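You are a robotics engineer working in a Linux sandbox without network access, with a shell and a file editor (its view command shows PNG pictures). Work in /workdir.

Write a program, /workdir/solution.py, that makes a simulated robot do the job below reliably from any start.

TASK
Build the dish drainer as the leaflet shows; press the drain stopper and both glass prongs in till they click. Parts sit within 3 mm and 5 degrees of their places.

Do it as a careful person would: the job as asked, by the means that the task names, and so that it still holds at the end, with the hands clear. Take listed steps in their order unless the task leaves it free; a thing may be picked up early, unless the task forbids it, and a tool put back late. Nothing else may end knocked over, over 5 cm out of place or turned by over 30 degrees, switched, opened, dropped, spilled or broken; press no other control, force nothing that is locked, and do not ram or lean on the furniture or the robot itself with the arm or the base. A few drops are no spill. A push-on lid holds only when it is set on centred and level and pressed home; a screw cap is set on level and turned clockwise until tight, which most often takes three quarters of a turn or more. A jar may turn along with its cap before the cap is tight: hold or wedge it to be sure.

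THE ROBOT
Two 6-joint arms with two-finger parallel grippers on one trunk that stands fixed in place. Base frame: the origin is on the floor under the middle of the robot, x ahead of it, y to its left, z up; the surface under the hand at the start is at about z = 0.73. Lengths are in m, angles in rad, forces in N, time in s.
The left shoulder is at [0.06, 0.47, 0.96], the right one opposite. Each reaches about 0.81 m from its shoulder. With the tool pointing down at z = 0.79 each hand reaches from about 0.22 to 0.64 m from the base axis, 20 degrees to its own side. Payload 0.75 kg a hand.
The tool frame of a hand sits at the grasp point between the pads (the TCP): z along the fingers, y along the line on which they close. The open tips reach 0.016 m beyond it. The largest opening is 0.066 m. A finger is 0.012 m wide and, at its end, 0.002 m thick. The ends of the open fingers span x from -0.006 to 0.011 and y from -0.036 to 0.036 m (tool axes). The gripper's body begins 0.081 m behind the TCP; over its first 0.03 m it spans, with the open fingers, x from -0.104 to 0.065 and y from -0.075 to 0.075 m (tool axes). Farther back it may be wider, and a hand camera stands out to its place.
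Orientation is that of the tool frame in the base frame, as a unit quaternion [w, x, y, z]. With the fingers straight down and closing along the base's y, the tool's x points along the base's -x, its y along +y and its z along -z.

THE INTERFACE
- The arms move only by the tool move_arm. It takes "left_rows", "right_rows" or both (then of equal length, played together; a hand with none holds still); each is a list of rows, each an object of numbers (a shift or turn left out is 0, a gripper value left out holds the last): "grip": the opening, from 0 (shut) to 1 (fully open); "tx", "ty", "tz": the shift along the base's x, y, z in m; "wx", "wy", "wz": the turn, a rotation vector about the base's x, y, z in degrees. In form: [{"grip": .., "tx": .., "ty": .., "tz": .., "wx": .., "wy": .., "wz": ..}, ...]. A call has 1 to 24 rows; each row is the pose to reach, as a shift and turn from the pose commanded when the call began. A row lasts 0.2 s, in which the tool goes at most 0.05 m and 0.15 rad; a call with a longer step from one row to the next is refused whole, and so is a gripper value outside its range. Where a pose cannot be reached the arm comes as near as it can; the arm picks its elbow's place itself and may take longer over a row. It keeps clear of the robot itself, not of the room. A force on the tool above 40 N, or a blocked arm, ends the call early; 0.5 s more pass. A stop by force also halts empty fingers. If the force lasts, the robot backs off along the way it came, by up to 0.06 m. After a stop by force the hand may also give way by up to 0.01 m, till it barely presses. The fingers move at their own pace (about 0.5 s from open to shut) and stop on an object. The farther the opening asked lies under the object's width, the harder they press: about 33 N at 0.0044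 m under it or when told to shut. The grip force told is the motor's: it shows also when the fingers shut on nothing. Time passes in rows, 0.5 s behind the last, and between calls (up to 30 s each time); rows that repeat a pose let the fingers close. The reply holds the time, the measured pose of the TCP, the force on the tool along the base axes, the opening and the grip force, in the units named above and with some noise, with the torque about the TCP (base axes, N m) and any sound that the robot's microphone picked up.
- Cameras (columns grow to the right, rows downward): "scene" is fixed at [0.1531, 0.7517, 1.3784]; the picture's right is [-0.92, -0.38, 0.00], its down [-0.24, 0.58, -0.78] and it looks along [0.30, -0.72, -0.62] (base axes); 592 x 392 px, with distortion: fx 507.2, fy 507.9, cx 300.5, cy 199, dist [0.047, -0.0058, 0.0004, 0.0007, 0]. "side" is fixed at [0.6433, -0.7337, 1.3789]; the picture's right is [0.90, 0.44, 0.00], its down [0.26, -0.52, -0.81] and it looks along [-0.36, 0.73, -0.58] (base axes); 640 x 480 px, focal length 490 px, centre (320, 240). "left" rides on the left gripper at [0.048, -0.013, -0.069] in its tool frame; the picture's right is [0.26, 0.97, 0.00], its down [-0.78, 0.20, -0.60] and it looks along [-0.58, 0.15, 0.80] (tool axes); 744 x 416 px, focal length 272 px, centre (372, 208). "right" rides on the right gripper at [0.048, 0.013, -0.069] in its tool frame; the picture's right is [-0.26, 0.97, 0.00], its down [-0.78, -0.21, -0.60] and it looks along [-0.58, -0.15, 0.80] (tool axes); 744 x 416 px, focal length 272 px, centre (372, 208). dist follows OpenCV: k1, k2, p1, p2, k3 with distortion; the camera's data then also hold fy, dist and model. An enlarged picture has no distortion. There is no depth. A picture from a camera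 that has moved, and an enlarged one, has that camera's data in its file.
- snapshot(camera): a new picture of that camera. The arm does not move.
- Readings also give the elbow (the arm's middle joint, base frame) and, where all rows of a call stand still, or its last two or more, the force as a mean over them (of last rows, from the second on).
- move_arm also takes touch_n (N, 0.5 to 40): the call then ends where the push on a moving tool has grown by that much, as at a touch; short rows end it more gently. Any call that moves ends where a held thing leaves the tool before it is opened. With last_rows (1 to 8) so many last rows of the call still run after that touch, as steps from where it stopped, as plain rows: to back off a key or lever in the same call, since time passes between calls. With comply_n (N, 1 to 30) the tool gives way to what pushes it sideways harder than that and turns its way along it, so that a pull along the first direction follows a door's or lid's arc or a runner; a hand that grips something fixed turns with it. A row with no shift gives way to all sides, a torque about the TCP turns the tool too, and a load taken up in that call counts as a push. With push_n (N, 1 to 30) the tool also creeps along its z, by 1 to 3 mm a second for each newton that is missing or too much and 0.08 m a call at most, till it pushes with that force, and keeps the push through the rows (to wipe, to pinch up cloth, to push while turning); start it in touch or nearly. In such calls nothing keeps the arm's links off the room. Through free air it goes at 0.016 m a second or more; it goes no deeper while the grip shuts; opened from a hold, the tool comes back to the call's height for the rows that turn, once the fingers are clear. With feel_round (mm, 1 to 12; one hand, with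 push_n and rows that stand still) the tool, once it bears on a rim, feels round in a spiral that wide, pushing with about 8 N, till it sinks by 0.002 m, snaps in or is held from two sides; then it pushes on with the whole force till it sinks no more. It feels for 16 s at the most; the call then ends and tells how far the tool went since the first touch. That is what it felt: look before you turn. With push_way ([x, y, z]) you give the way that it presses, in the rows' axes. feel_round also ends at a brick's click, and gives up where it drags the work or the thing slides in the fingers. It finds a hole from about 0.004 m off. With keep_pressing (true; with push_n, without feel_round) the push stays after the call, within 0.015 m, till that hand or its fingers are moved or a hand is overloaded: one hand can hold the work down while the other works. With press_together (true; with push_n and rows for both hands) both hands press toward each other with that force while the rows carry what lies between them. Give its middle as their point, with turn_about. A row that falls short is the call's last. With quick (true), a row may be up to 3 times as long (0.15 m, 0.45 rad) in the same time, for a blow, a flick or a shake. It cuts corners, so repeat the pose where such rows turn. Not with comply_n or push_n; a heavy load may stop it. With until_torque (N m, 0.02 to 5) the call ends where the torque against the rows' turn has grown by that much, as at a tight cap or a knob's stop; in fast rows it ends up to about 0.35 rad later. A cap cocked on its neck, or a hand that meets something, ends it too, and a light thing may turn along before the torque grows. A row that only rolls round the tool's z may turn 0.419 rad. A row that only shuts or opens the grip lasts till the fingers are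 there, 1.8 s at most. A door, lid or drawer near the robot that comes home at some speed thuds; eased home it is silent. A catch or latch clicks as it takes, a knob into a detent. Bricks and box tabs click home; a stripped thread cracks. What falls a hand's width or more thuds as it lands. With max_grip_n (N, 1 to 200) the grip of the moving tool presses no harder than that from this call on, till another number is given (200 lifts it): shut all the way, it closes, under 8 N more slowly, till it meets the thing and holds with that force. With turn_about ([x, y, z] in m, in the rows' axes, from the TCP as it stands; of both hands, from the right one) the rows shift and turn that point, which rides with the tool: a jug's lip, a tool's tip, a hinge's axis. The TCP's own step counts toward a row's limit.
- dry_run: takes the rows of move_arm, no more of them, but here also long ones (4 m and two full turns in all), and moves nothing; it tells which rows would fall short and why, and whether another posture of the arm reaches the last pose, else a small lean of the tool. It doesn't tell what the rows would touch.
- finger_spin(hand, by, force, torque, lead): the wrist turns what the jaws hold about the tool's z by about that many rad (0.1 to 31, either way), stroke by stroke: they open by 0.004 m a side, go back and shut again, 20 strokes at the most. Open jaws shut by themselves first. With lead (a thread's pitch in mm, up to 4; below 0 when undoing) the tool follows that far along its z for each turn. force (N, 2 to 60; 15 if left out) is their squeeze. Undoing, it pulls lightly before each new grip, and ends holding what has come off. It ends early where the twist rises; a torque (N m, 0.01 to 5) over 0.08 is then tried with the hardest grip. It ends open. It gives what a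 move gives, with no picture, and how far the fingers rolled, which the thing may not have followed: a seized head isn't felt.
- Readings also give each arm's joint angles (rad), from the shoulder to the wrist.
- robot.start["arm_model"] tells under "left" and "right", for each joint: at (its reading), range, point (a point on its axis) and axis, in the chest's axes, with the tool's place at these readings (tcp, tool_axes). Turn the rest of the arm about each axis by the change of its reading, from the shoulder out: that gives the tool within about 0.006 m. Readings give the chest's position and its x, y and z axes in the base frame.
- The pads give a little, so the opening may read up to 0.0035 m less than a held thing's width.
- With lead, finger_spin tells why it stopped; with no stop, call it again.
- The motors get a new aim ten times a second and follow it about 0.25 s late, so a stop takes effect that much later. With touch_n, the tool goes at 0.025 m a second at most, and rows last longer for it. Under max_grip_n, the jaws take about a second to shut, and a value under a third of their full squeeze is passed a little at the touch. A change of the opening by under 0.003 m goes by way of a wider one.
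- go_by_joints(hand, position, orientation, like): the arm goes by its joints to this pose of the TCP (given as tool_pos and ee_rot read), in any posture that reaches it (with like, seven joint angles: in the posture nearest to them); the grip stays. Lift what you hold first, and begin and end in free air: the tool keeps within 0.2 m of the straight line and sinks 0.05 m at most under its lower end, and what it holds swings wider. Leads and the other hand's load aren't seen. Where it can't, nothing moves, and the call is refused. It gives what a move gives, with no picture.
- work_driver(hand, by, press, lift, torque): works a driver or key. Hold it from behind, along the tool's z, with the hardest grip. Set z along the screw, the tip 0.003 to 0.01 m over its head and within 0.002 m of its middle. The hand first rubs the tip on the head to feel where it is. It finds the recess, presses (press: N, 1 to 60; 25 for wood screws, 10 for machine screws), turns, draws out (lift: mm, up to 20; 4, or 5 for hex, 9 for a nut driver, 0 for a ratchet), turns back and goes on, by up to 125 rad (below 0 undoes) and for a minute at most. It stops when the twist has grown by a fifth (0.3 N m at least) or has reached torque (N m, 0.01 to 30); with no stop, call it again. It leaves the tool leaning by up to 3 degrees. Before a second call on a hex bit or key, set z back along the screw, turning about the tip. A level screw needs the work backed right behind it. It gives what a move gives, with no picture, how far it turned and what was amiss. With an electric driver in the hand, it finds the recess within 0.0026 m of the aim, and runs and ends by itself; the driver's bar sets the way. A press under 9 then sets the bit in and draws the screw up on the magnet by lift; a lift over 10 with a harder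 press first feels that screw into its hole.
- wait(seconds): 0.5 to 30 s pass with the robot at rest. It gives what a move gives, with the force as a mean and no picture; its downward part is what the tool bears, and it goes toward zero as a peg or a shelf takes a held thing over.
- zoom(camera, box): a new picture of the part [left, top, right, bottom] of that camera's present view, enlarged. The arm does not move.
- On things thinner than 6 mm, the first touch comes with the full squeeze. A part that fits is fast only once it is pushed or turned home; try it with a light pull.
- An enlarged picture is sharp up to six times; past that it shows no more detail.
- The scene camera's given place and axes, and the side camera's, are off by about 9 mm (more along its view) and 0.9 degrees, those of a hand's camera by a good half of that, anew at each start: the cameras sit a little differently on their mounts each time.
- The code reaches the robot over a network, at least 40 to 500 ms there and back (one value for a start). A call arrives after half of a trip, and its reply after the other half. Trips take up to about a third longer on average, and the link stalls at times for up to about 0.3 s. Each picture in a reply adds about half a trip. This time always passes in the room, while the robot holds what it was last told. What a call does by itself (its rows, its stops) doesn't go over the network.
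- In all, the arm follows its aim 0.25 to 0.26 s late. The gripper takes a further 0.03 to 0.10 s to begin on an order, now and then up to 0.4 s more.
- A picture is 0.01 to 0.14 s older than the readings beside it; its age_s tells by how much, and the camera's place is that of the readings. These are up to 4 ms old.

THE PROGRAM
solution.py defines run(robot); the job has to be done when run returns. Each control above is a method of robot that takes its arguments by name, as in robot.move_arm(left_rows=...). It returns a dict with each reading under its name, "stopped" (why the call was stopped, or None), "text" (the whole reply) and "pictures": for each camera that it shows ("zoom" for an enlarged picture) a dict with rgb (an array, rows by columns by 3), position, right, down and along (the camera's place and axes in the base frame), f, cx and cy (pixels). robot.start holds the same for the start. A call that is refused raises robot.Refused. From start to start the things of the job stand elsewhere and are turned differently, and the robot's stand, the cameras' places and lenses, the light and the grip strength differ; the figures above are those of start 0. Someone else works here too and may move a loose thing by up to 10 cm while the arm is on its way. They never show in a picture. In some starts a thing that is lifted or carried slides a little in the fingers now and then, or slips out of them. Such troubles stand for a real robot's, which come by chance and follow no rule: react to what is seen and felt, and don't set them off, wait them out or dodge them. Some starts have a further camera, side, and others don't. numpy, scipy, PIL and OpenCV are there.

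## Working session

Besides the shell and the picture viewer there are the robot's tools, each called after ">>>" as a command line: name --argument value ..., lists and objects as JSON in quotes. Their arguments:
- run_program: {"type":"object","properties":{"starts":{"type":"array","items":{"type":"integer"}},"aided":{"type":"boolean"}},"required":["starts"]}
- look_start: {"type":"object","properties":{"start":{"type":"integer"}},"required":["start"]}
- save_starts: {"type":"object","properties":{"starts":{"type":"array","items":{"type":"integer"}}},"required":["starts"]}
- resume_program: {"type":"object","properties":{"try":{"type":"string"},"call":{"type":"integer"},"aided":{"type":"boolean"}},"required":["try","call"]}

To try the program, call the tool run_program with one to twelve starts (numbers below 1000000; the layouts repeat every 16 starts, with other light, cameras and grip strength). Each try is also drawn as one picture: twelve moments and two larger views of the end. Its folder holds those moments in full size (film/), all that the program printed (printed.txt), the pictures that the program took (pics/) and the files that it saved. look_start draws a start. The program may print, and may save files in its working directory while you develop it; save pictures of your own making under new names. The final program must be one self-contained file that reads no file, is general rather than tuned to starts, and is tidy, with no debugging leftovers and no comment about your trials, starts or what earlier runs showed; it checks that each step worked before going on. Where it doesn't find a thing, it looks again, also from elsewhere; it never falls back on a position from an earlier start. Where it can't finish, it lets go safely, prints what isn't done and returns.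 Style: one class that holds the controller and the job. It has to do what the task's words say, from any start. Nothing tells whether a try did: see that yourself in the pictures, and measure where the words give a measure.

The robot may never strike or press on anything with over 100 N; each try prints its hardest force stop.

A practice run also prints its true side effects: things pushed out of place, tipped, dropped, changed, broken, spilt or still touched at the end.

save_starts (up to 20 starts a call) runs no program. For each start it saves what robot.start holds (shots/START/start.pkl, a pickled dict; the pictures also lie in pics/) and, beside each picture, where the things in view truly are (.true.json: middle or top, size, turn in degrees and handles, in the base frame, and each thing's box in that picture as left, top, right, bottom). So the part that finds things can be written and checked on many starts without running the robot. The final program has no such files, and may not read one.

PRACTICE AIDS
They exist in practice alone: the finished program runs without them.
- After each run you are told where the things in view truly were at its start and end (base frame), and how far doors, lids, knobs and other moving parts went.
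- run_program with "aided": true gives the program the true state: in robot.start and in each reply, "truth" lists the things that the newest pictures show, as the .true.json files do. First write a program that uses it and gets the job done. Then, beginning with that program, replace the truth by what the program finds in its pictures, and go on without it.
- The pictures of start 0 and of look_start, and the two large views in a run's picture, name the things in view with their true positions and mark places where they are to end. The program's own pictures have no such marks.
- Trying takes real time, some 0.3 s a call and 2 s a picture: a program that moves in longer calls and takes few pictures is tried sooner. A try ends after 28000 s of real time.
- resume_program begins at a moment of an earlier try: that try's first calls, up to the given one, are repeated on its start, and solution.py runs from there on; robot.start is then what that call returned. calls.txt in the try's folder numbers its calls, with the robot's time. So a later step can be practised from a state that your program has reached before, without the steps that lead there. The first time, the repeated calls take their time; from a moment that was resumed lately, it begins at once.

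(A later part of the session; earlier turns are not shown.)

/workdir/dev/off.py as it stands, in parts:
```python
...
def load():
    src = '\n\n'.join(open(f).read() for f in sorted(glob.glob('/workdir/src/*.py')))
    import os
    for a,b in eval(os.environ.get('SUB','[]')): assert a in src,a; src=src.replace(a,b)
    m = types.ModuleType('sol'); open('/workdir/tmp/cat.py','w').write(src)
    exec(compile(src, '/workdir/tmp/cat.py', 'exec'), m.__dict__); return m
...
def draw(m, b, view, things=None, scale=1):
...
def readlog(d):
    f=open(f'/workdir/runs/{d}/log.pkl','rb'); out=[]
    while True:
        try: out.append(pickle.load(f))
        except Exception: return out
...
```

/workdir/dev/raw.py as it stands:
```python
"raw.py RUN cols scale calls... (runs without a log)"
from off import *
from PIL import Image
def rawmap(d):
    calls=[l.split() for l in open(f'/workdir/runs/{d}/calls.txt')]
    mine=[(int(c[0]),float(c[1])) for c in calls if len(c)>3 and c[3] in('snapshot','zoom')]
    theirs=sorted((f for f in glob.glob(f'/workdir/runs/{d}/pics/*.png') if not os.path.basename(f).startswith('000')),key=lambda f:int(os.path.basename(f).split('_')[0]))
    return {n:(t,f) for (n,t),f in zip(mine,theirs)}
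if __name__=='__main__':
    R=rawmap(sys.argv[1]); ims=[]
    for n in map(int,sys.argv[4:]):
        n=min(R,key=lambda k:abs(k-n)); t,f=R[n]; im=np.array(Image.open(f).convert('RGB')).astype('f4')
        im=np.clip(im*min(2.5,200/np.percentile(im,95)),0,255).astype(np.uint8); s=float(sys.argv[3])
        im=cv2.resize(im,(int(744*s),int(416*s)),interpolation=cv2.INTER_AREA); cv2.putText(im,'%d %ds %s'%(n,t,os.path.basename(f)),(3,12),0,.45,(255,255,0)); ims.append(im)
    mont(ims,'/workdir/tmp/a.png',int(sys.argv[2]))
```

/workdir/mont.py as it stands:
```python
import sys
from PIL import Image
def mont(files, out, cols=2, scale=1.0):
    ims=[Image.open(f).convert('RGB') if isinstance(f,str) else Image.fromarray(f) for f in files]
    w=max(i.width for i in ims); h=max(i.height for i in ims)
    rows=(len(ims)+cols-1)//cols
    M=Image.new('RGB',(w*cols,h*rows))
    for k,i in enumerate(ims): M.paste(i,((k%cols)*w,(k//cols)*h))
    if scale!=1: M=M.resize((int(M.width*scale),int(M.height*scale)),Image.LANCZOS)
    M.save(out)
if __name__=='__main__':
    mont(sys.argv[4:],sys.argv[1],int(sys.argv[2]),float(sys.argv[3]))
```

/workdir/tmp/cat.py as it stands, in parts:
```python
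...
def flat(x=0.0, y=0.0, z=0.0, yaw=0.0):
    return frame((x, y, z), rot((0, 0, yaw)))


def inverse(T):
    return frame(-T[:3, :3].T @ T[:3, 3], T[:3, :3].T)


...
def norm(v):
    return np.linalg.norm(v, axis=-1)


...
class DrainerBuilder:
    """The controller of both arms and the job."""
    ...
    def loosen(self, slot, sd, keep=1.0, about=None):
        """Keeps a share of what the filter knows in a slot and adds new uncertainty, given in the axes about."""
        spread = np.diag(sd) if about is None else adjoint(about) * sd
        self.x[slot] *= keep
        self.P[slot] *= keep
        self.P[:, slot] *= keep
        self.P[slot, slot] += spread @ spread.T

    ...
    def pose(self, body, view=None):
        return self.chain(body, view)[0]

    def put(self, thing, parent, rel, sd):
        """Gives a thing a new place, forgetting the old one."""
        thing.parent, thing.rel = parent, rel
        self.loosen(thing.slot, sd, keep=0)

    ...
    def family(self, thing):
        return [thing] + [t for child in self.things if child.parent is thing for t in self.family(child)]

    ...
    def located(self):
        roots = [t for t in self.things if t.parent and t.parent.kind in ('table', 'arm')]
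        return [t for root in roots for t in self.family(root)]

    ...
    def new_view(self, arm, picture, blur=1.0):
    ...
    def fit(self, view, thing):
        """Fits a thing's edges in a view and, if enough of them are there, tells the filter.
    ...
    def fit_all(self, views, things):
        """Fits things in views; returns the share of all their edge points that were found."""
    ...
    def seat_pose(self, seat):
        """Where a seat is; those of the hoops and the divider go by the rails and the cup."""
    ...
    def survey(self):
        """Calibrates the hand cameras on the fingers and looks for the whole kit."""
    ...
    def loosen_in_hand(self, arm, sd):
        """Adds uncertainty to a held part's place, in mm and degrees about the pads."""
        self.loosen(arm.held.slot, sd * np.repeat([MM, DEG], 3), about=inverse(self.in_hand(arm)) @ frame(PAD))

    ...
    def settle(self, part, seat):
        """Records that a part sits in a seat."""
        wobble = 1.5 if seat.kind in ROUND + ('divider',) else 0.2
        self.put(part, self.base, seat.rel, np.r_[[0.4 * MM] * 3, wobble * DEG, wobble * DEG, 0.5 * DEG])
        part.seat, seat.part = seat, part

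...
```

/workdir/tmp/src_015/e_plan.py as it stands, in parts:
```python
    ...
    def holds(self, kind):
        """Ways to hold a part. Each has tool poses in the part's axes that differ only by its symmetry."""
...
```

>>> run_program --starts '[409,415]' --aided true

```text
start 409: the program ran to its end; ended at 1115 s after 639 calls; force stops 0; side effects: none; picture: runs/041_start409/film.png
truly, at the start (base frame, m): drainer base middle [0.488, -0.054, 0.742], turned -88.0 degrees; drainer rail middle [0.302, 0.19, 0.741], turned 75.0 degrees; drainer rail middle [0.313, -0.098, 0.741], turned 112.0 degrees; plate hoop middle [0.439, 0.314, 0.789], turned -93.0 degrees; plate hoop middle [0.437, 0.276, 0.789], turned -93.0 degrees; plate hoop middle [0.435, 0.238, 0.789], turned -93.0 degrees; plate hoop middle [0.433, 0.2, 0.789], turned -93.0 degrees; plate hoop middle [0.431, 0.162, 0.789], turned -93.0 degrees; cutlery cup middle [0.45, -0.299, 0.775], turned -168.0 degrees; cup divider middle [0.519, -0.448, 0.792], turned -73.0 degrees; glass prong middle [0.548, -0.263, 0.793], turned 90.0 degrees; glass prong middle [0.548, -0.315, 0.793], turned 90.0 degrees; drain stopper middle [0.383, -0.346, 0.743], turned -88.0 degrees; prong holder middle [0.548, -0.289, 0.74], turned -90.0 degrees; divider rack middle [0.519, -0.448, 0.75], turned -73.0 degrees; hoop holder middle [0.435, 0.238, 0.752], turned -93.0 degrees
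truly, at the end (base frame, m): drainer base middle [0.421, -0.047, 0.742], turned -90.0 degrees; drainer rail middle [0.477, 0.0, 0.749], turned -90.0 degrees; drainer rail middle [0.367, 0.0, 0.749], turned 90.0 degrees; plate hoop middle [0.421, -0.064, 0.789], turned -90.0 degrees; plate hoop middle [0.421, 0.064, 0.789], turned -90.0 degrees; plate hoop middle [0.421, 0.0, 0.789], turned 90.0 degrees; plate hoop middle [0.422, 0.031, 0.789], turned -89.0 degrees; plate hoop middle [0.421, -0.032, 0.789], turned -90.0 degrees; cutlery cup middle [0.465, -0.159, 0.783], turned 90.0 degrees; cup divider middle [0.465, -0.16, 0.794], turned 89.0 degrees; glass prong middle [0.387, -0.181, 0.797], turned 90.0 degrees; glass prong middle [0.387, -0.131, 0.797], turned 120.0 degrees; drain stopper middle [0.347, -0.156, 0.754], turned -67.0 degrees; divider rack middle [0.517, -0.448, 0.75], turned -73.0 degrees; hoop holder middle [0.434, 0.238, 0.752], turned -93.0 degrees; prong holder middle [0.548, -0.289, 0.74], turned -90.0 degrees
Setback: left hand out of reach, approached as far as the arm can

start 415: the program ran to its end; ended at 1094 s after 657 calls; force stops 0; side effects: none; picture: runs/041_start415/film.png
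truly, at the start (base frame, m): drainer base middle [0.452, 0.084, 0.742], turned -92.0 degrees; drainer rail middle [0.224, 0.269, 0.741], turned 86.0 degrees; drainer rail middle [0.213, -0.151, 0.741], turned 90.0 degrees; plate hoop middle [0.335, 0.473, 0.789], turned -77.0 degrees; plate hoop middle [0.343, 0.436, 0.789], turned -77.0 degrees; plate hoop middle [0.352, 0.399, 0.789], turned -77.0 degrees; plate hoop middle [0.36, 0.362, 0.789], turned -77.0 degrees; plate hoop middle [0.368, 0.324, 0.789], turned -77.0 degrees; cutlery cup middle [0.3, -0.148, 0.775], turned -62.0 degrees; cup divider middle [0.437, -0.257, 0.792], turned -57.0 degrees; glass prong middle [0.542, -0.173, 0.793], turned 86.0 degrees; glass prong middle [0.538, -0.225, 0.793], turned 86.0 degrees; drain stopper middle [0.409, -0.18, 0.743], turned 121.0 degrees; hoop holder middle [0.352, 0.399, 0.752], turned -77.0 degrees; divider rack middle [0.437, -0.257, 0.75], turned -57.0 degrees; prong holder middle [0.54, -0.199, 0.74], turned -94.0 degrees
truly, at the end (base frame, m): drainer base middle [0.381, 0.07, 0.742], turned -81.0 degrees; drainer rail middle [0.32, 0.108, 0.749], turned -81.0 degrees; drainer rail middle [0.428, 0.125, 0.749], turned 99.0 degrees; plate hoop middle [0.364, 0.179, 0.789], turned -81.0 degrees; plate hoop middle [0.369, 0.148, 0.789], turned -81.0 degrees; plate hoop middle [0.374, 0.116, 0.789], turned -81.0 degrees; plate hoop middle [0.378, 0.085, 0.789], turned -81.0 degrees; plate hoop middle [0.384, 0.054, 0.789], turned -81.0 degrees; cutlery cup middle [0.441, -0.035, 0.783], turned -81.0 degrees; cup divider middle [0.441, -0.035, 0.794], turned -81.0 degrees; glass prong middle [0.368, -0.068, 0.797], turned 99.0 degrees; glass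 prong middle [0.36, -0.018, 0.797], turned 129.0 degrees; drain stopper middle [0.324, -0.049, 0.754], turned 107.0 degrees; hoop holder middle [0.352, 0.398, 0.752], turned -77.0 degrees; divider rack middle [0.435, -0.258, 0.75], turned -57.0 degrees; prong holder middle [0.539, -0.201, 0.74], turned -93.0 degrees
Setback: the rail is not where it was
Setback: the base is not where it was
Setback: the divider is not home
```

```bash
cd /workdir; grep "PICK\|PASS\|SLIDE\|FAILED\|STUCK\|UNSEEN\|TAKEOUT\|!! [^N]\|reach\|FINISHED\|slid" runs/041_start415/log.txt | cut -c1-170; echo; grep "PICK cup\|FAILED\|reach\|FINISHED" runs/041_start409/log.txt | cut -c1-220; grep -B8 -A3 "FAILED the base" runs/041_start415/log.txt | cut -c1-200; grep -B22 -A1 "FAILED the divider" runs/041_start415/log.txt | cut -c1-200
```

```text
24 39s PICK stopper R0/0 real 67
60 103s PICK rail L21/0 real 177
67 124s FAILED the rail is not where it was
73 139s PICK rail L22/0 real 224
115 214s SLIDE L [-105 -19] at [-158.0 3.0 26.0]
131 246s FAILED the base is not where it was
137 259s PICK rail L33/60 real 411
176 326s PICK hoop L0/0 real 521
207 390s STUCK [0.8 -1.5 20.6][-0.4 -0.1 -0.3]
237 429s PICK hoop L5/0 real 677
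282 496s PICK hoop L5/0 real 772
324 559s PICK hoop L5/0 real 876
367 623s PICK hoop L0/0 real 981
410 686s PICK cup R10/0 real 1071
447 749s PICK divider R25/0 real 1154
497 820s FAILED the divider is not home
497 820s PICK divider R25/0 real 1270
547 897s PICK prong R5/0 real 1396
585 962s PICK prong R10/0 real 1498
657 1094s FINISHED real 1702 cpu 103

312 544s   !! None None [('left hand out of reach, approached as far as the arm can', 'row 24 (row 24: joint 5 at its end (1 is at the shoulder); short by 0.017 m and 0.14 rad)')]
312 544s FAILED left hand out of reach, approached as far as the arm can
420 731s PICK cup R0/0 real 1162
639 1115s FINISHED real 1790 cpu 97
115 214s SLIDE L [-105 -19] at [-158.0 3.0 26.0]
117 223s   confirm base True [0.9 -2.7 -0.0][0.0 0.0 -0.1] baf:0.76/166 raf:0.60/33
119 226s   confirm base True [0.0 3.0 -0.1][-0.0 -0.0 -0.1] baf:0.86/141 raf:0.80/33
120 228s     steer [-0.6 0.7 -0.1][-0.0 0.2 0.0] push None F [4 -3 6]
122 231s     steer [0.8 1.3 -0.3][-0.2 0.1 0.2] push None F [-3 2 5]
124 233s   grip 0.0000 0.0027
128 242s   grip 0.0160 0.0161
131 246s   confirm base False [0.0 0.0 0.0][0.0 0.0 0.0] baf:0.39/209 baf:0.39/209
131 246s FAILED the base is not where it was
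132 250s   watch left True cam-target [-99 78 303]
134 256s   watch left True cam-target [84 105 302]
136 259s   watch right True cam-target [-42 -246 201]
474 791s     steer [0.9 0.8 82.5][0.2 -0.2 0.2] push 0.0 F [3 3 5]
475 792s     steer [0.7 0.8 79.3][0.2 -0.2 0.0] push 0.0 F [4 2 6]
476 793s     steer [0.4 0.7 75.3][0.2 -0.2 0.2] push 0.0 F [2 2 4]
478 793s   confirm base True [-0.1 0.3 0.0][-0.0 -0.0 0.0] bao:0.83/45 bah:0.83/113 hoh:0.51/19 hoo:0.80/136 hoh:0.66/135 rah:0.83/131 rah:0.80/135 sto:0.85/106 sth:0.76/137 cuo:0.81/147 cuh:0.84/111
478 793s   held [0.2 0.6 75.1][0.4 -0.1 0.1] dih:0.83/142 dio:0.86/248 inhand [0.1 -0.3 0.3][0.1 0.1 0.1] err [1.0 0.3 0.9] tilt 0.9/1
479 796s     steer [0.2 0.6 64.5][0.5 -0.2 0.1] push 0.0 F [1 1 5]
480 798s     steer [-1.4 0.4 53.8][0.2 -0.3 0.2] push 0.0 F [-0 -2 4]
481 799s     steer [-1.2 0.0 42.7][0.4 -0.3 0.1] push 0.0 F [2 2 5]
482 801s     steer [-0.9 0.1 32.2][0.7 -0.3 0.2] push 0.0 F [1 1 5]
483 802s     steer [-0.5 0.3 22.7][0.7 -0.4 0.2] push 0.0 F [2 1 5]
484 804s     steer [-1.0 -0.3 16.3][0.7 -0.5 0.1] push 0.0 F [2 2 5]
485 805s     steer [-1.3 -0.6 12.0][0.4 -0.3 -0.1] push 0.0 F [-15 -14 1]
486 807s     steer [-1.4 -0.5 10.1][0.4 -0.3 -0.1] push 0.0 F [-14 -12 0]
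487 808s     steer [-1.8 -0.2 7.8][0.3 -0.0 -0.0] push 0.0 F [-10 -10 2]
488 809s     steer [-1.4 0.0 6.7][0.3 -0.2 -0.0] push 0.0 F [-1 -4 5]
489 811s     steer [-1.7 -0.1 4.3][0.3 -0.1 0.2] push 0.0 F [-11 -8 3]
490 812s     steer [-1.5 0.1 2.4][0.4 -0.2 0.1] push 0.0 F [0 2 4]
491 813s     steer [-1.4 0.1 0.8][0.6 -0.2 0.1] push 0.0 F [2 2 5]
492 815s     steer [-1.0 0.7 0.6][0.7 -0.4 0.0] push 0.0 F [-12 -12 3]
494 818s   grip 0.0240 0.0238
497 820s   confirm base True [0.3 -0.3 -0.2][0.0 -0.0 -0.1] bao:0.75/176 bah:0.82/108 hoo:0.77/126 hoo:0.79/167 hoh:0.42/41 dio:0.86/88 dih:0.76/143 rao:0.83/22 rah:0.86/92 rao:0.80/55 rah:0.82/119 st
497 820s END divider False dio:0.76/112 dih:0.75/145 [6.3 1.3] err [-1.7 0.0 1.1] tilt 3.0/0
497 820s FAILED the divider is not home
497 820s PICK divider R25/0 real 1270
```

```bash
cd /workdir/dev; cat off.py; cat t74.py; cat ../runs/040_start415/pics/216_zoom.json
```

```text
"offline helpers"
import sys, glob, json, pickle, time, types
sys.path.insert(0, '/workdir')
import numpy as np, cv2
from mont import mont
def load():
    src = '\n\n'.join(open(f).read() for f in sorted(glob.glob('/workdir/src/*.py')))
    import os
    for a,b in eval(os.environ.get('SUB','[]')): assert a in src,a; src=src.replace(a,b)
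    m = types.ModuleType('sol'); open('/workdir/tmp/cat.py','w').write(src)
    exec(compile(src, '/workdir/tmp/cat.py', 'exec'), m.__dict__); return m
def truths(S):
    out = {}
    for f in glob.glob(f'/workdir/shots/{S%16}/pics/*.true.json'):
        for t in json.load(open(f))['things']: out[(t['name'], tuple(t['centre']))] = t
    return list(out.values())
NAME = {'base':'drainer base','rail':'drainer rail','hoop':'plate hoop','cup':'cutlery cup','divider':'cup divider','prong':'glass prong','stopper':'drain stopper'}
def draw(m, b, view, things=None, scale=1):
    im = np.clip(view.image,0,255).astype(np.uint8)
    im = cv2.resize(im, None, fx=scale, fy=scale, interpolation=cv2.INTER_CUBIC)
    for t in things or b.located() + [view.fingers]:
        M = m.inverse(b.pose(view.camera, view)) @ b.pose(t, view)
        p = m.contour(view, t.mesh, M, *b.scene(view))
        if p is None: continue
        for (u, v), e in zip(p.uv, p.either):
            x, y = int(round((u+.5)*scale-.5)), int(round((v+.5)*scale-.5))
            im[y:y+1+(scale>1), x:x+1+(scale>1)] = (0,255,255) if e else (255,0,0)
    return im
def readlog(d):
    f=open(f'/workdir/runs/{d}/log.pkl','rb'); out=[]
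    while True:
        try: out.append(pickle.load(f))
        except Exception: return out
def saved_views(d):
    return {x[2]:x[3] for x in readlog(d) if x[0]=='view'}
def as_view(m, d, name, v, meshes):
    from PIL import Image
    view=types.SimpleNamespace(image=np.array(Image.open(picmap(d)[name]).convert('RGB')).astype('f4'),f=v['f'],centre=v['centre'],size=v['size'])
    scene=[(meshes[k],M) for k,M,_ in v['things']]+[(m.finger_mesh(o),M) for o,M in v['fingers']]
    return view,scene
def overlay(m, d, name, v, meshes, scale=1, marks=True):
    view,scene=as_view(m,d,name,v,meshes)
    im=view.image*min(2.5,200/np.percentile(view.image,95))
    im=cv2.resize(np.clip(im,0,255).astype(np.uint8),None,fx=scale,fy=scale,interpolation=cv2.INTER_CUBIC if scale>1 else cv2.INTER_AREA)
    for model,M in scene if marks else []:
        p=m.contour(view,model,M,scene,v['W'][:3,2])
        if p is None: continue
        for (u,w),e in zip(p.uv,p.either):
            y,x=int(round((w+.5)*scale-.5)),int(round((u+.5)*scale-.5)); k=1+(scale>=2); im[y:y+k,x:x+k]=(0,255,255) if e else (255,0,0)
    cv2.putText(im,name,(3,12),0,.45,(255,255,0)); return im
import os, functools
@functools.lru_cache(None)
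def picmap(d):
    mine=[p['file'] for x in readlog(d) if x[0]!='view' and x[1]>0 for p in x[3]['pictures'].values()]
    theirs=sorted((f for f in glob.glob(f'/workdir/runs/{d}/pics/*.png') if not os.path.basename(f).startswith('000')),key=lambda f:int(os.path.basename(f).split('_')[0]))
    return dict(zip(mine,theirs),**{f'000_{c}.png':f'/workdir/runs/{d}/pics/000_{c}.png' for c in ('left','right')})
"t74.py starts: find the dropped cup"
from off import *
m=load(); np.set_printoptions(precision=3,suppress=True)
for S in sys.argv[1:]:
    st,far,close,c,C=pickle.load(open(f'../runs/038_start{S}/cup.pkl','rb'))
    b=object.__new__(m.DrainerBuilder); vars(b).update(st); p=st['dropped']
    for v in far+close: v.image=v.image.astype('f4')
    out=[]; t=time.time()
    for views,near in ((far,p.lost_at),(close,c)):
        r=b.find(p,views,near)
        out.append('%s tilt %.0f sup %.2f'%((b.box(p)[0][:3,3]-c)*1e3//1,np.degrees(np.arccos(min(1,b.pose(p)[2,2]))),b.fit_all(b.clearest(views,p),[p])) if r else 'none')
        if r: b.lose(p)
    print(S,'true tilt',C['tilt'],out,'%.0fs'%(time.time()-t),flush=True)
{"position": [0.4551, -0.1025, 0.8505], "right": [-0.8027, -0.5405, 0.2519], "down": [0.1157, 0.2733, 0.955], "along": [-0.585, 0.7957, -0.1568], "f": 596.2, "cx": 355.6, "cy": 376.6, "age_s": 0.09}
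```

```bash
cd /workdir/dev; cat > t80.py <<'E'
from off import *
from raw import rawmap
from PIL import Image
m=load(); np.set_printoptions(precision=1,suppress=True)
d='040_start415'; R=rawmap(d)
def pic(f):
    p=json.load(open(f[:-4]+'.json')); p['rgb']=np.array(Image.open(f).convert('RGB')); return p
st=readlog('041_start415')[0][3]
st['pictures']={c:pic(f'/workdir/runs/{d}/pics/000_{c}.png') for c in ('left','right')}
b=m.DrainerBuilder(types.SimpleNamespace(start=st))
L,Rr=b.arms
def view(n,arm,blur=1):
    p=pic(R[n][1]); v=b.new_view(arm,p,blur); q=v.q[arm.name]
    keep=np.exp(-m.norm((q-arm.q)*[1,1,1,.5,.5,.3])/1.5); b.loosen(arm.drift_slot,b.DRIFT_SD*np.sqrt(1-keep**2),keep); arm.q=q
    return v
it=iter(sorted(R))
b.travel=lambda *a,**k:None
b.snapshot=lambda arm,blur=1:view(next(it),arm,blur)
b.survey()
print([(t.kind,b.pose(t)[:3,3]*1e3) for t in b.located() if t.parent is b.table])
del b.travel,b.snapshot
rails=[t for t in b.things if t.kind=='rail']
for t in rails: t.parent=None
b.put(b.base,b.table,m.flat(0.359,0.069,0,-np.pi/2),[.01,.01,.001,0,0,.05])
seats=[s for s in b.seats if s.kind=='rail']; seats.sort(key=lambda s:-b.seat_pose(s)[0,3])
b.settle(rails[0],seats[0]); b.settle([t for t in b.things if t.kind=='stopper'][0],b.seats[0])
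L.opening=0.0225
ims=[]
for k,(a,c) in enumerate([(170,171),(177,178),(182,183)]):
    view(c,L); vs=[view(a,Rr),view(c,L)]
    if k==0:
        best=None
        for h in range(len(b.holds['rail'].tools)):
            if not b.holds['rail'].upright[h]: continue
            x,P=b.x.copy(),b.P.copy(); b.put(rails[1],L,m.inverse(b.holds['rail'].tools[h]),np.zeros(6)); L.held=rails[1]; b.loosen_in_hand(L,[3,.5,3,2,2,1])
            s=b.fit_all(vs[1:],[rails[1]]); b.x,b.P=x,P
            if best is None or s>best[0]: best=(s,h)
        print(best); b.put(rails[1],L,m.inverse(b.holds['rail'].tools[best[1]]),np.zeros(6)); b.loosen_in_hand(L,[3,.5,3,2,2,1])
    else: b.loosen_in_hand(L,[1.5, 0.1, 1.5, 0.2, 1.5, 0.2])
    print([(t.kind,'%.2f/%d'%b.fit(v,t)) for t in b.family(b.base) for v in vs], ['%.2f/%d'%b.fit(v,rails[1]) for v in vs[::-1]])
    print((m.inverse(b.seat_pose(seats[1]))@b.pose(rails[1]))[:3]*1e3)
    ims+=[draw(m,b,v) for v in vs]
mont(ims,'/workdir/tmp/a.png',2)
E
python3 t80.py
```

```text
[('base', array([450.9,  86.8, 730. ])), ('hoop holder', array([347.4, 400.3, 730. ])), ('prong holder', array([ 541.2, -196.7,  730. ])), ('divider rack', array([ 437.1, -257.4,  730. ])), ('rail', array([ 212.7, -152.8,  730. ])), ('rail', array([220.4, 268.5, 730. ])), ('stopper', array([ 410.1, -178.9,  730. ])), ('cup', array([ 300.3, -147.7,  730. ]))]
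(np.float64(0.7028073674079609), 26)
[('base', '0.83/218'), ('base', '0.86/95'), ('rail', '0.83/271'), ('rail', '0.87/240'), ('stopper', '0.84/160'), ('stopper', '0.00/0')] ['0.67/230', '0.03/240']
[[995.7 -43.5  82.3 -36.7]
 [ 39.2 997.8  53.4  -3.3]
 [-84.5 -49.9 995.2 145. ]]
[('base', '0.61/187'), ('base', '0.69/149'), ('rail', '0.86/223'), ('rail', '0.88/155'), ('stopper', '0.86/176'), ('stopper', '0.16/17')] ['0.67/219', '0.08/228']
[[1000.     0.6    9.9  -32. ]
 [  -0.4  999.7  -22.9    2.8]
 [ -10.    22.9  999.7   32.7]]
[('base', '0.64/186'), ('base', '0.70/162'), ('rail', '0.87/203'), ('rail', '0.88/141'), ('stopper', '0.87/181'), ('stopper', '0.49/42')] ['0.65/219', '0.07/236']
[[1000.    -1.2   -3.7  -33.2]
 [   1.1  999.6  -27.8   -0.2]
 [   3.7   27.8  999.6   22.5]]
```

View /workdir/tmp/a.png

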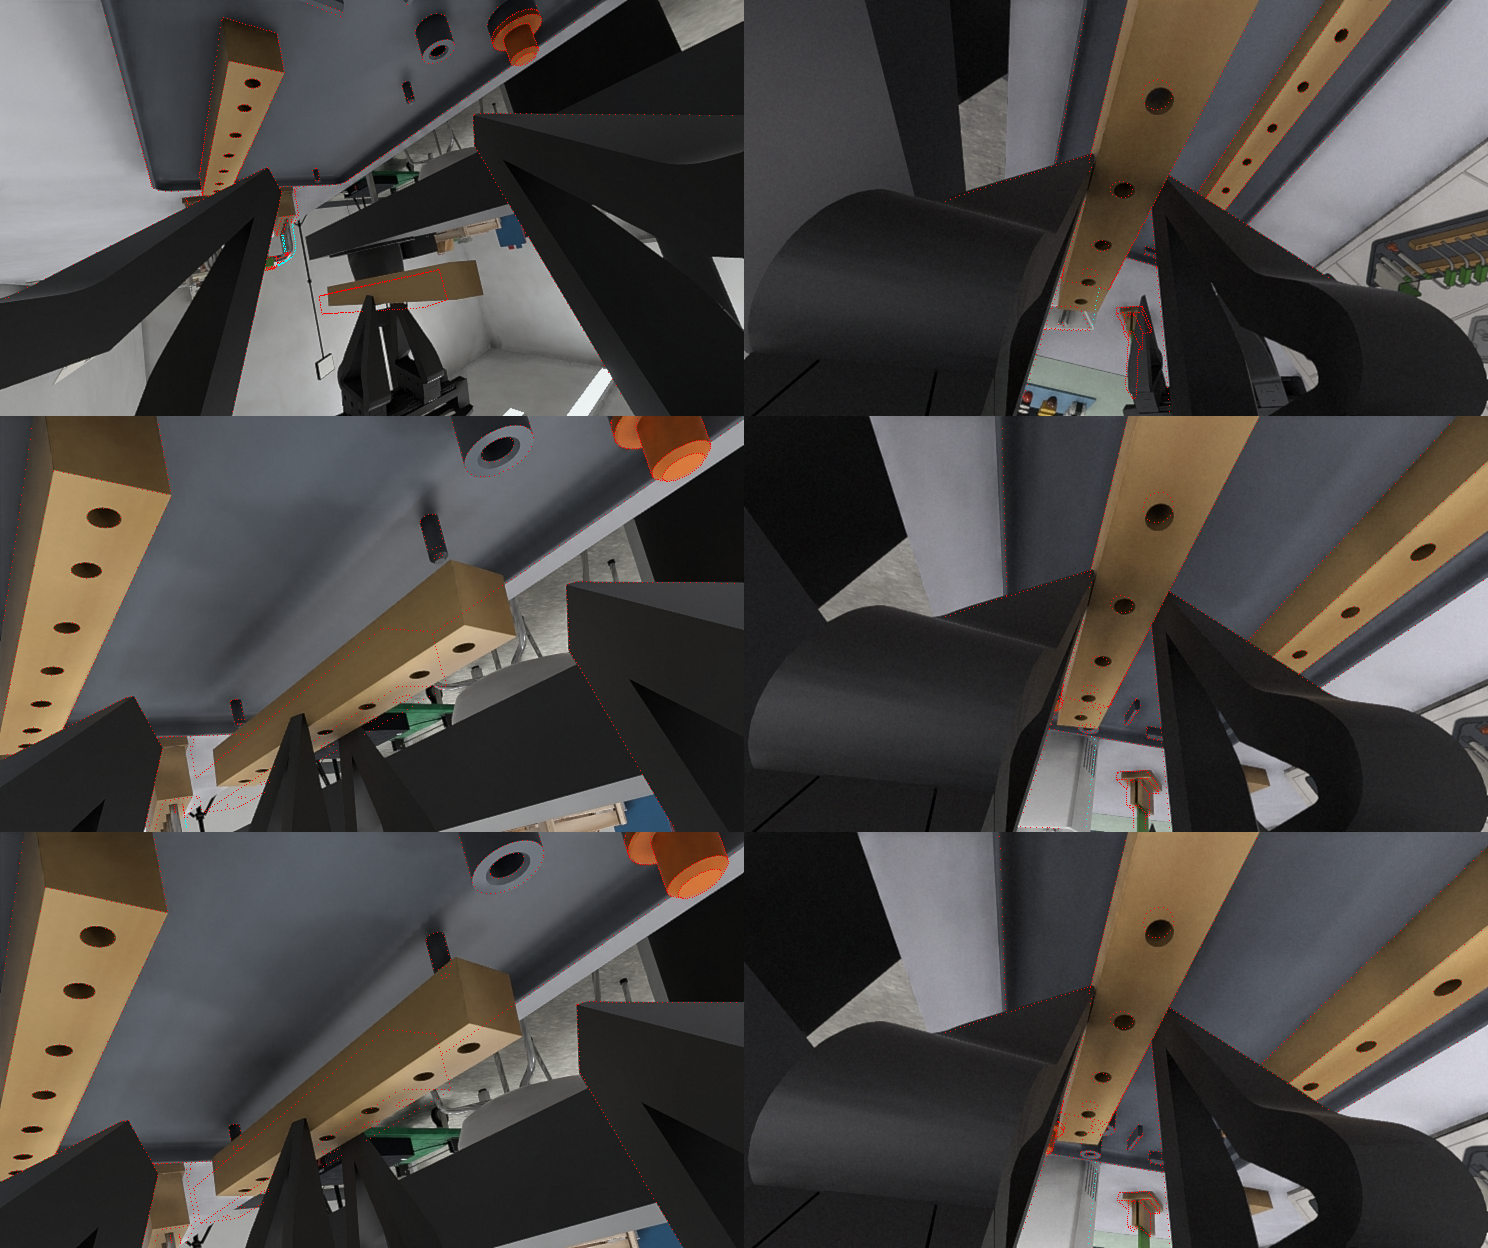

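```bash
cd /workdir/dev; sed -i 's/s=b.fit_all(vs\[1:\],\[rails\[1\]\])/s=b.fit_all(vs[::-1],[rails[1]])/' t80.py; python3 t80.py
```

```text
[('base', array([450.9,  86.8, 730. ])), ('hoop holder', array([347.4, 400.3, 730. ])), ('prong holder', array([ 541.2, -196.7,  730. ])), ('divider rack', array([ 437.1, -257.4,  730. ])), ('rail', array([ 212.7, -152.8,  730. ])), ('rail', array([220.4, 268.5, 730. ])), ('stopper', array([ 410.1, -178.9,  730. ])), ('cup', array([ 300.3, -147.7,  730. ]))]
(np.float64(0.7393439701570163), 39)
[('base', '0.83/218'), ('base', '0.86/94'), ('rail', '0.83/271'), ('rail', '0.87/240'), ('stopper', '0.84/160'), ('stopper', '0.00/0')] ['0.70/264', '0.73/196']
[[997.3 -44.1  58.7  -5. ]
 [ 39.3 995.9  81.1  -4.5]
 [-62.  -78.5 995.  137.8]]
[('base', '0.70/164'), ('base', '0.77/128'), ('rail', '0.86/226'), ('rail', '0.88/155'), ('stopper', '0.86/176'), ('stopper', '0.00/0')] ['0.66/258', '0.82/285']
[[1000.     5.9   -3.5    3.2]
 [  -5.7  998.5   53.6    2.3]
 [   3.8  -53.6  998.6   27.5]]
[('base', '0.80/144'), ('base', '0.79/134'), ('rail', '0.87/207'), ('rail', '0.88/141'), ('stopper', '0.87/182'), ('stopper', '0.74/26')] ['0.64/266', '0.84/294']
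[[999.9   5.4 -15.6   2.7]
 [ -4.4 997.9  64.1  -0.5]
 [ 15.9 -64.  997.8  18. ]]
```

View /workdir/tmp/a.png

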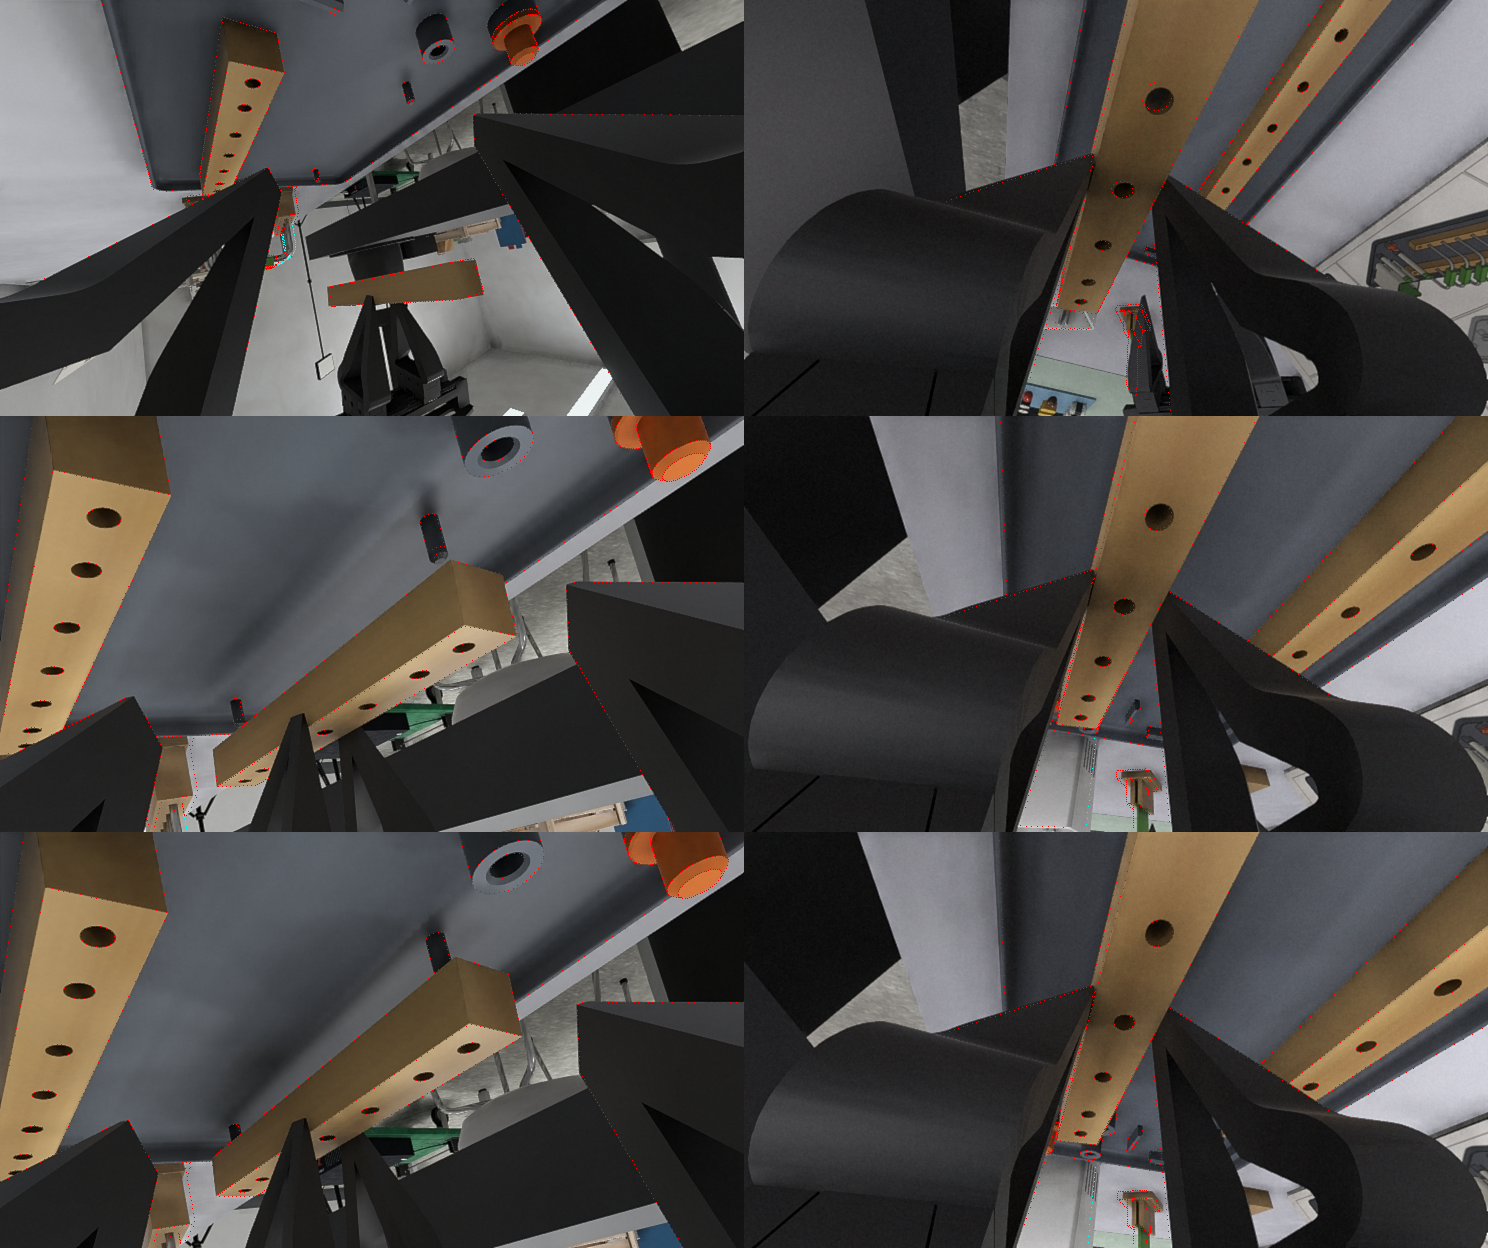

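```bash
cd /workdir; python3 - <<'E'
import re,glob,numpy as np,collections
D=collections.defaultdict(list)
for f in glob.glob('runs/03[69]_start*/log.txt')+glob.glob('runs/041_start*/log.txt'):
    for l in open(f):
        if '  held' in l:
            fs=re.findall(r'(\w\w)(\w):(\d\.\d\d)/(\d+)',l)
            if not fs: continue
            first=[fs[0]]+([fs[1]] if len(fs)>1 and fs[1][1]!=fs[0][1] else [])
            s=sum(float(a)*int(n) for _,_,a,n in first)/sum(int(n) for *_,n in first)
            D[fs[0][0],len(first)].append(s)
            if s<0.55 and len(first)==2: print(f[5:-8],l.strip()[:200])
for k,v in sorted(D.items()): print(k,len(v),np.percentile(v,[0,1,5,25,50]).round(2))
E
```

```text
039_start2 357 565s   held [1.3 1.2 26.5][-0.0 -0.8 0.3] hof:0.74/143 hoo:0.42/266 inhand [1.5 0.2 0.9][-0.1 0.9 -0.1] err [2.2 0.3 0.5] tilt 0.8/1
039_start2 593 992s   held [0.6 0.4 36.2][0.6 0.1 0.1] hof:0.76/138 hoo:0.43/244 inhand [0.7 -0.0 0.2][0.1 0.5 -0.1] err [2.3 0.9 0.9] tilt 0.6/0
039_start2 596 994s   held [3.2 -1.6 28.8][-0.8 -2.2 0.5] hof:0.72/141 hoo:0.18/242 hof:0.74/135 hoo:0.16/243 hof:0.75/139 hoo:0.24/264 inhand [3.3 2.2 2.0][-0.8 2.4 -1.0] err [3.8 -1.9 1.5] tilt 2.3/0
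039_start2 607 1006s   held [0.3 1.8 34.2][0.2 -0.3 -0.1] hof:0.74/141 hoo:0.43/239 inhand [0.8 -0.2 0.3][0.1 0.5 0.1] err [2.5 -0.4 -0.0] tilt 0.3/1
039_start2 612 1011s   held [1.3 0.2 27.5][-0.3 -0.8 0.0] hof:0.74/139 hoo:0.38/243 inhand [0.5 -0.2 0.2][0.1 0.4 0.0] err [2.1 0.5 0.3] tilt 0.9/0
039_start2 1747 2835s   held [1.0 -1.3 35.1][-0.3 0.2 -0.5] hof:0.74/146 hoo:0.42/265 inhand [-0.0 0.0 0.1][0.0 -0.2 -0.0] err [3.1 1.3 0.1] tilt 0.4/1
039_start2 1815 2940s   held [0.8 1.5 27.3][-0.2 -0.5 -0.1] hof:0.72/158 hoo:0.32/254 inhand [1.1 0.2 0.5][-0.1 0.7 -0.2] err [1.3 1.1 0.3] tilt 0.5/1
036_start9 163 266s   held [1.0 0.2 22.7][0.5 -3.2 -0.0] raf:0.68/234 rao:0.05/356 raf:0.67/223 rao:0.03/351 raf:0.74/184 rao:0.03/352 inhand [1.0 -0.0 -1.7][-2.8 0.7 0.9] err [-1.1 1.7 4.7] tilt 3.3/0
036_start6 554 772s   held [-1.2 -1.7 23.1][-0.3 0.5 0.4] cuh:0.50/333 cuo:0.60/147 inhand [0.1 -0.0 0.0][-0.0 0.0 0.0] err [1.1 0.3 0.6] tilt 0.6/1
036_start6 558 775s   held [-0.0 0.3 17.2][0.1 0.1 -0.3] cuh:0.50/329 cuo:0.62/152 inhand [0.0 -0.0 -0.0][-0.0 0.0 0.0] err [1.1 0.1 0.7] tilt 0.1/1
039_start7 461 628s   held [-4.1 -0.8 6.5][-3.2 7.3 4.6] cuh:0.51/369 cuf:0.63/120 inhand [0.0 -0.0 0.1][0.0 0.1 -0.0] err [-1.6 -0.4 0.4] tilt 7.9/8
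039_start5 710 1118s   held [1.2 0.9 145.4][0.2 0.3 0.2] prh:0.57/237 prf:0.52/163 inhand [0.0 0.1 -0.3][-0.0 -0.1 0.0] err [-0.2 1.4 0.7] tilt 0.4/1
039_start5 746 1161s   held [4.5 1.6 150.8][0.7 0.5 -0.0] prh:0.55/225 prf:0.46/165 inhand [0.4 0.1 -0.5][-0.1 0.0 0.0] err [0.6 0.9 1.3] tilt 0.8/1
036_start5 543 754s   held [2.1 1.7 143.9][0.3 0.5 -0.1] prh:0.57/239 prf:0.49/167 inhand [-0.1 -0.0 0.0][0.0 -0.0 0.0] err [1.0 1.5 1.0] tilt 0.5/1
036_start5 608 856s   held [4.7 0.9 150.5][-0.1 -0.2 -0.1] prh:0.57/221 prf:0.47/170 inhand [0.6 -0.1 -0.4][0.1 0.3 0.0] err [1.5 0.6 1.0] tilt 0.5/1
041_start409 261 467s   held [-17.1 31.7 192.0][2.7 3.4 0.5] hof:0.66/135 hoh:0.36/88 inhand [-0.4 -0.1 -0.3][0.0 -0.1 -0.0] err [-1.2 -0.3 -0.2] tilt 4.4/5
041_start409 523 908s   held [5.8 -0.3 146.8][0.1 -1.0 -0.6] prh:0.55/193 prf:0.53/170 inhand [-0.1 0.2 -0.7][-0.1 -0.2 0.1] err [-1.0 0.8 0.8] tilt 1.2/1
041_start409 562 973s   held [5.4 0.5 145.4][0.2 -0.7 -0.2] prh:0.57/233 prf:0.50/164 inhand [0.0 -0.1 0.0][0.0 0.0 -0.0] err [-0.8 0.5 0.4] tilt 0.9/1
('cu', 1) 28 [0.52 0.53 0.56 0.6  0.62]
('cu', 2) 66 [0.53 0.54 0.55 0.6  0.63]
('di', 1) 62 [0.71 0.72 0.76 0.81 0.83]
('di', 2) 101 [0.71 0.73 0.75 0.81 0.83]
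('ho', 1) 316 [0.21 0.36 0.61 0.73 0.76]
('ho', 2) 540 [0.38 0.54 0.64 0.7  0.74]
('pr', 1) 74 [0.48 0.52 0.55 0.59 0.62]
('pr', 2) 132 [0.51 0.53 0.59 0.65 0.68]
('ra', 1) 68 [0.64 0.65 0.66 0.77 0.83]
('ra', 2) 180 [0.3  0.66 0.7  0.77 0.81]
('st', 1) 28 [0.51 0.51 0.51 0.54 0.56]
('st', 2) 79 [0.57 0.58 0.59 0.63 0.65]
```

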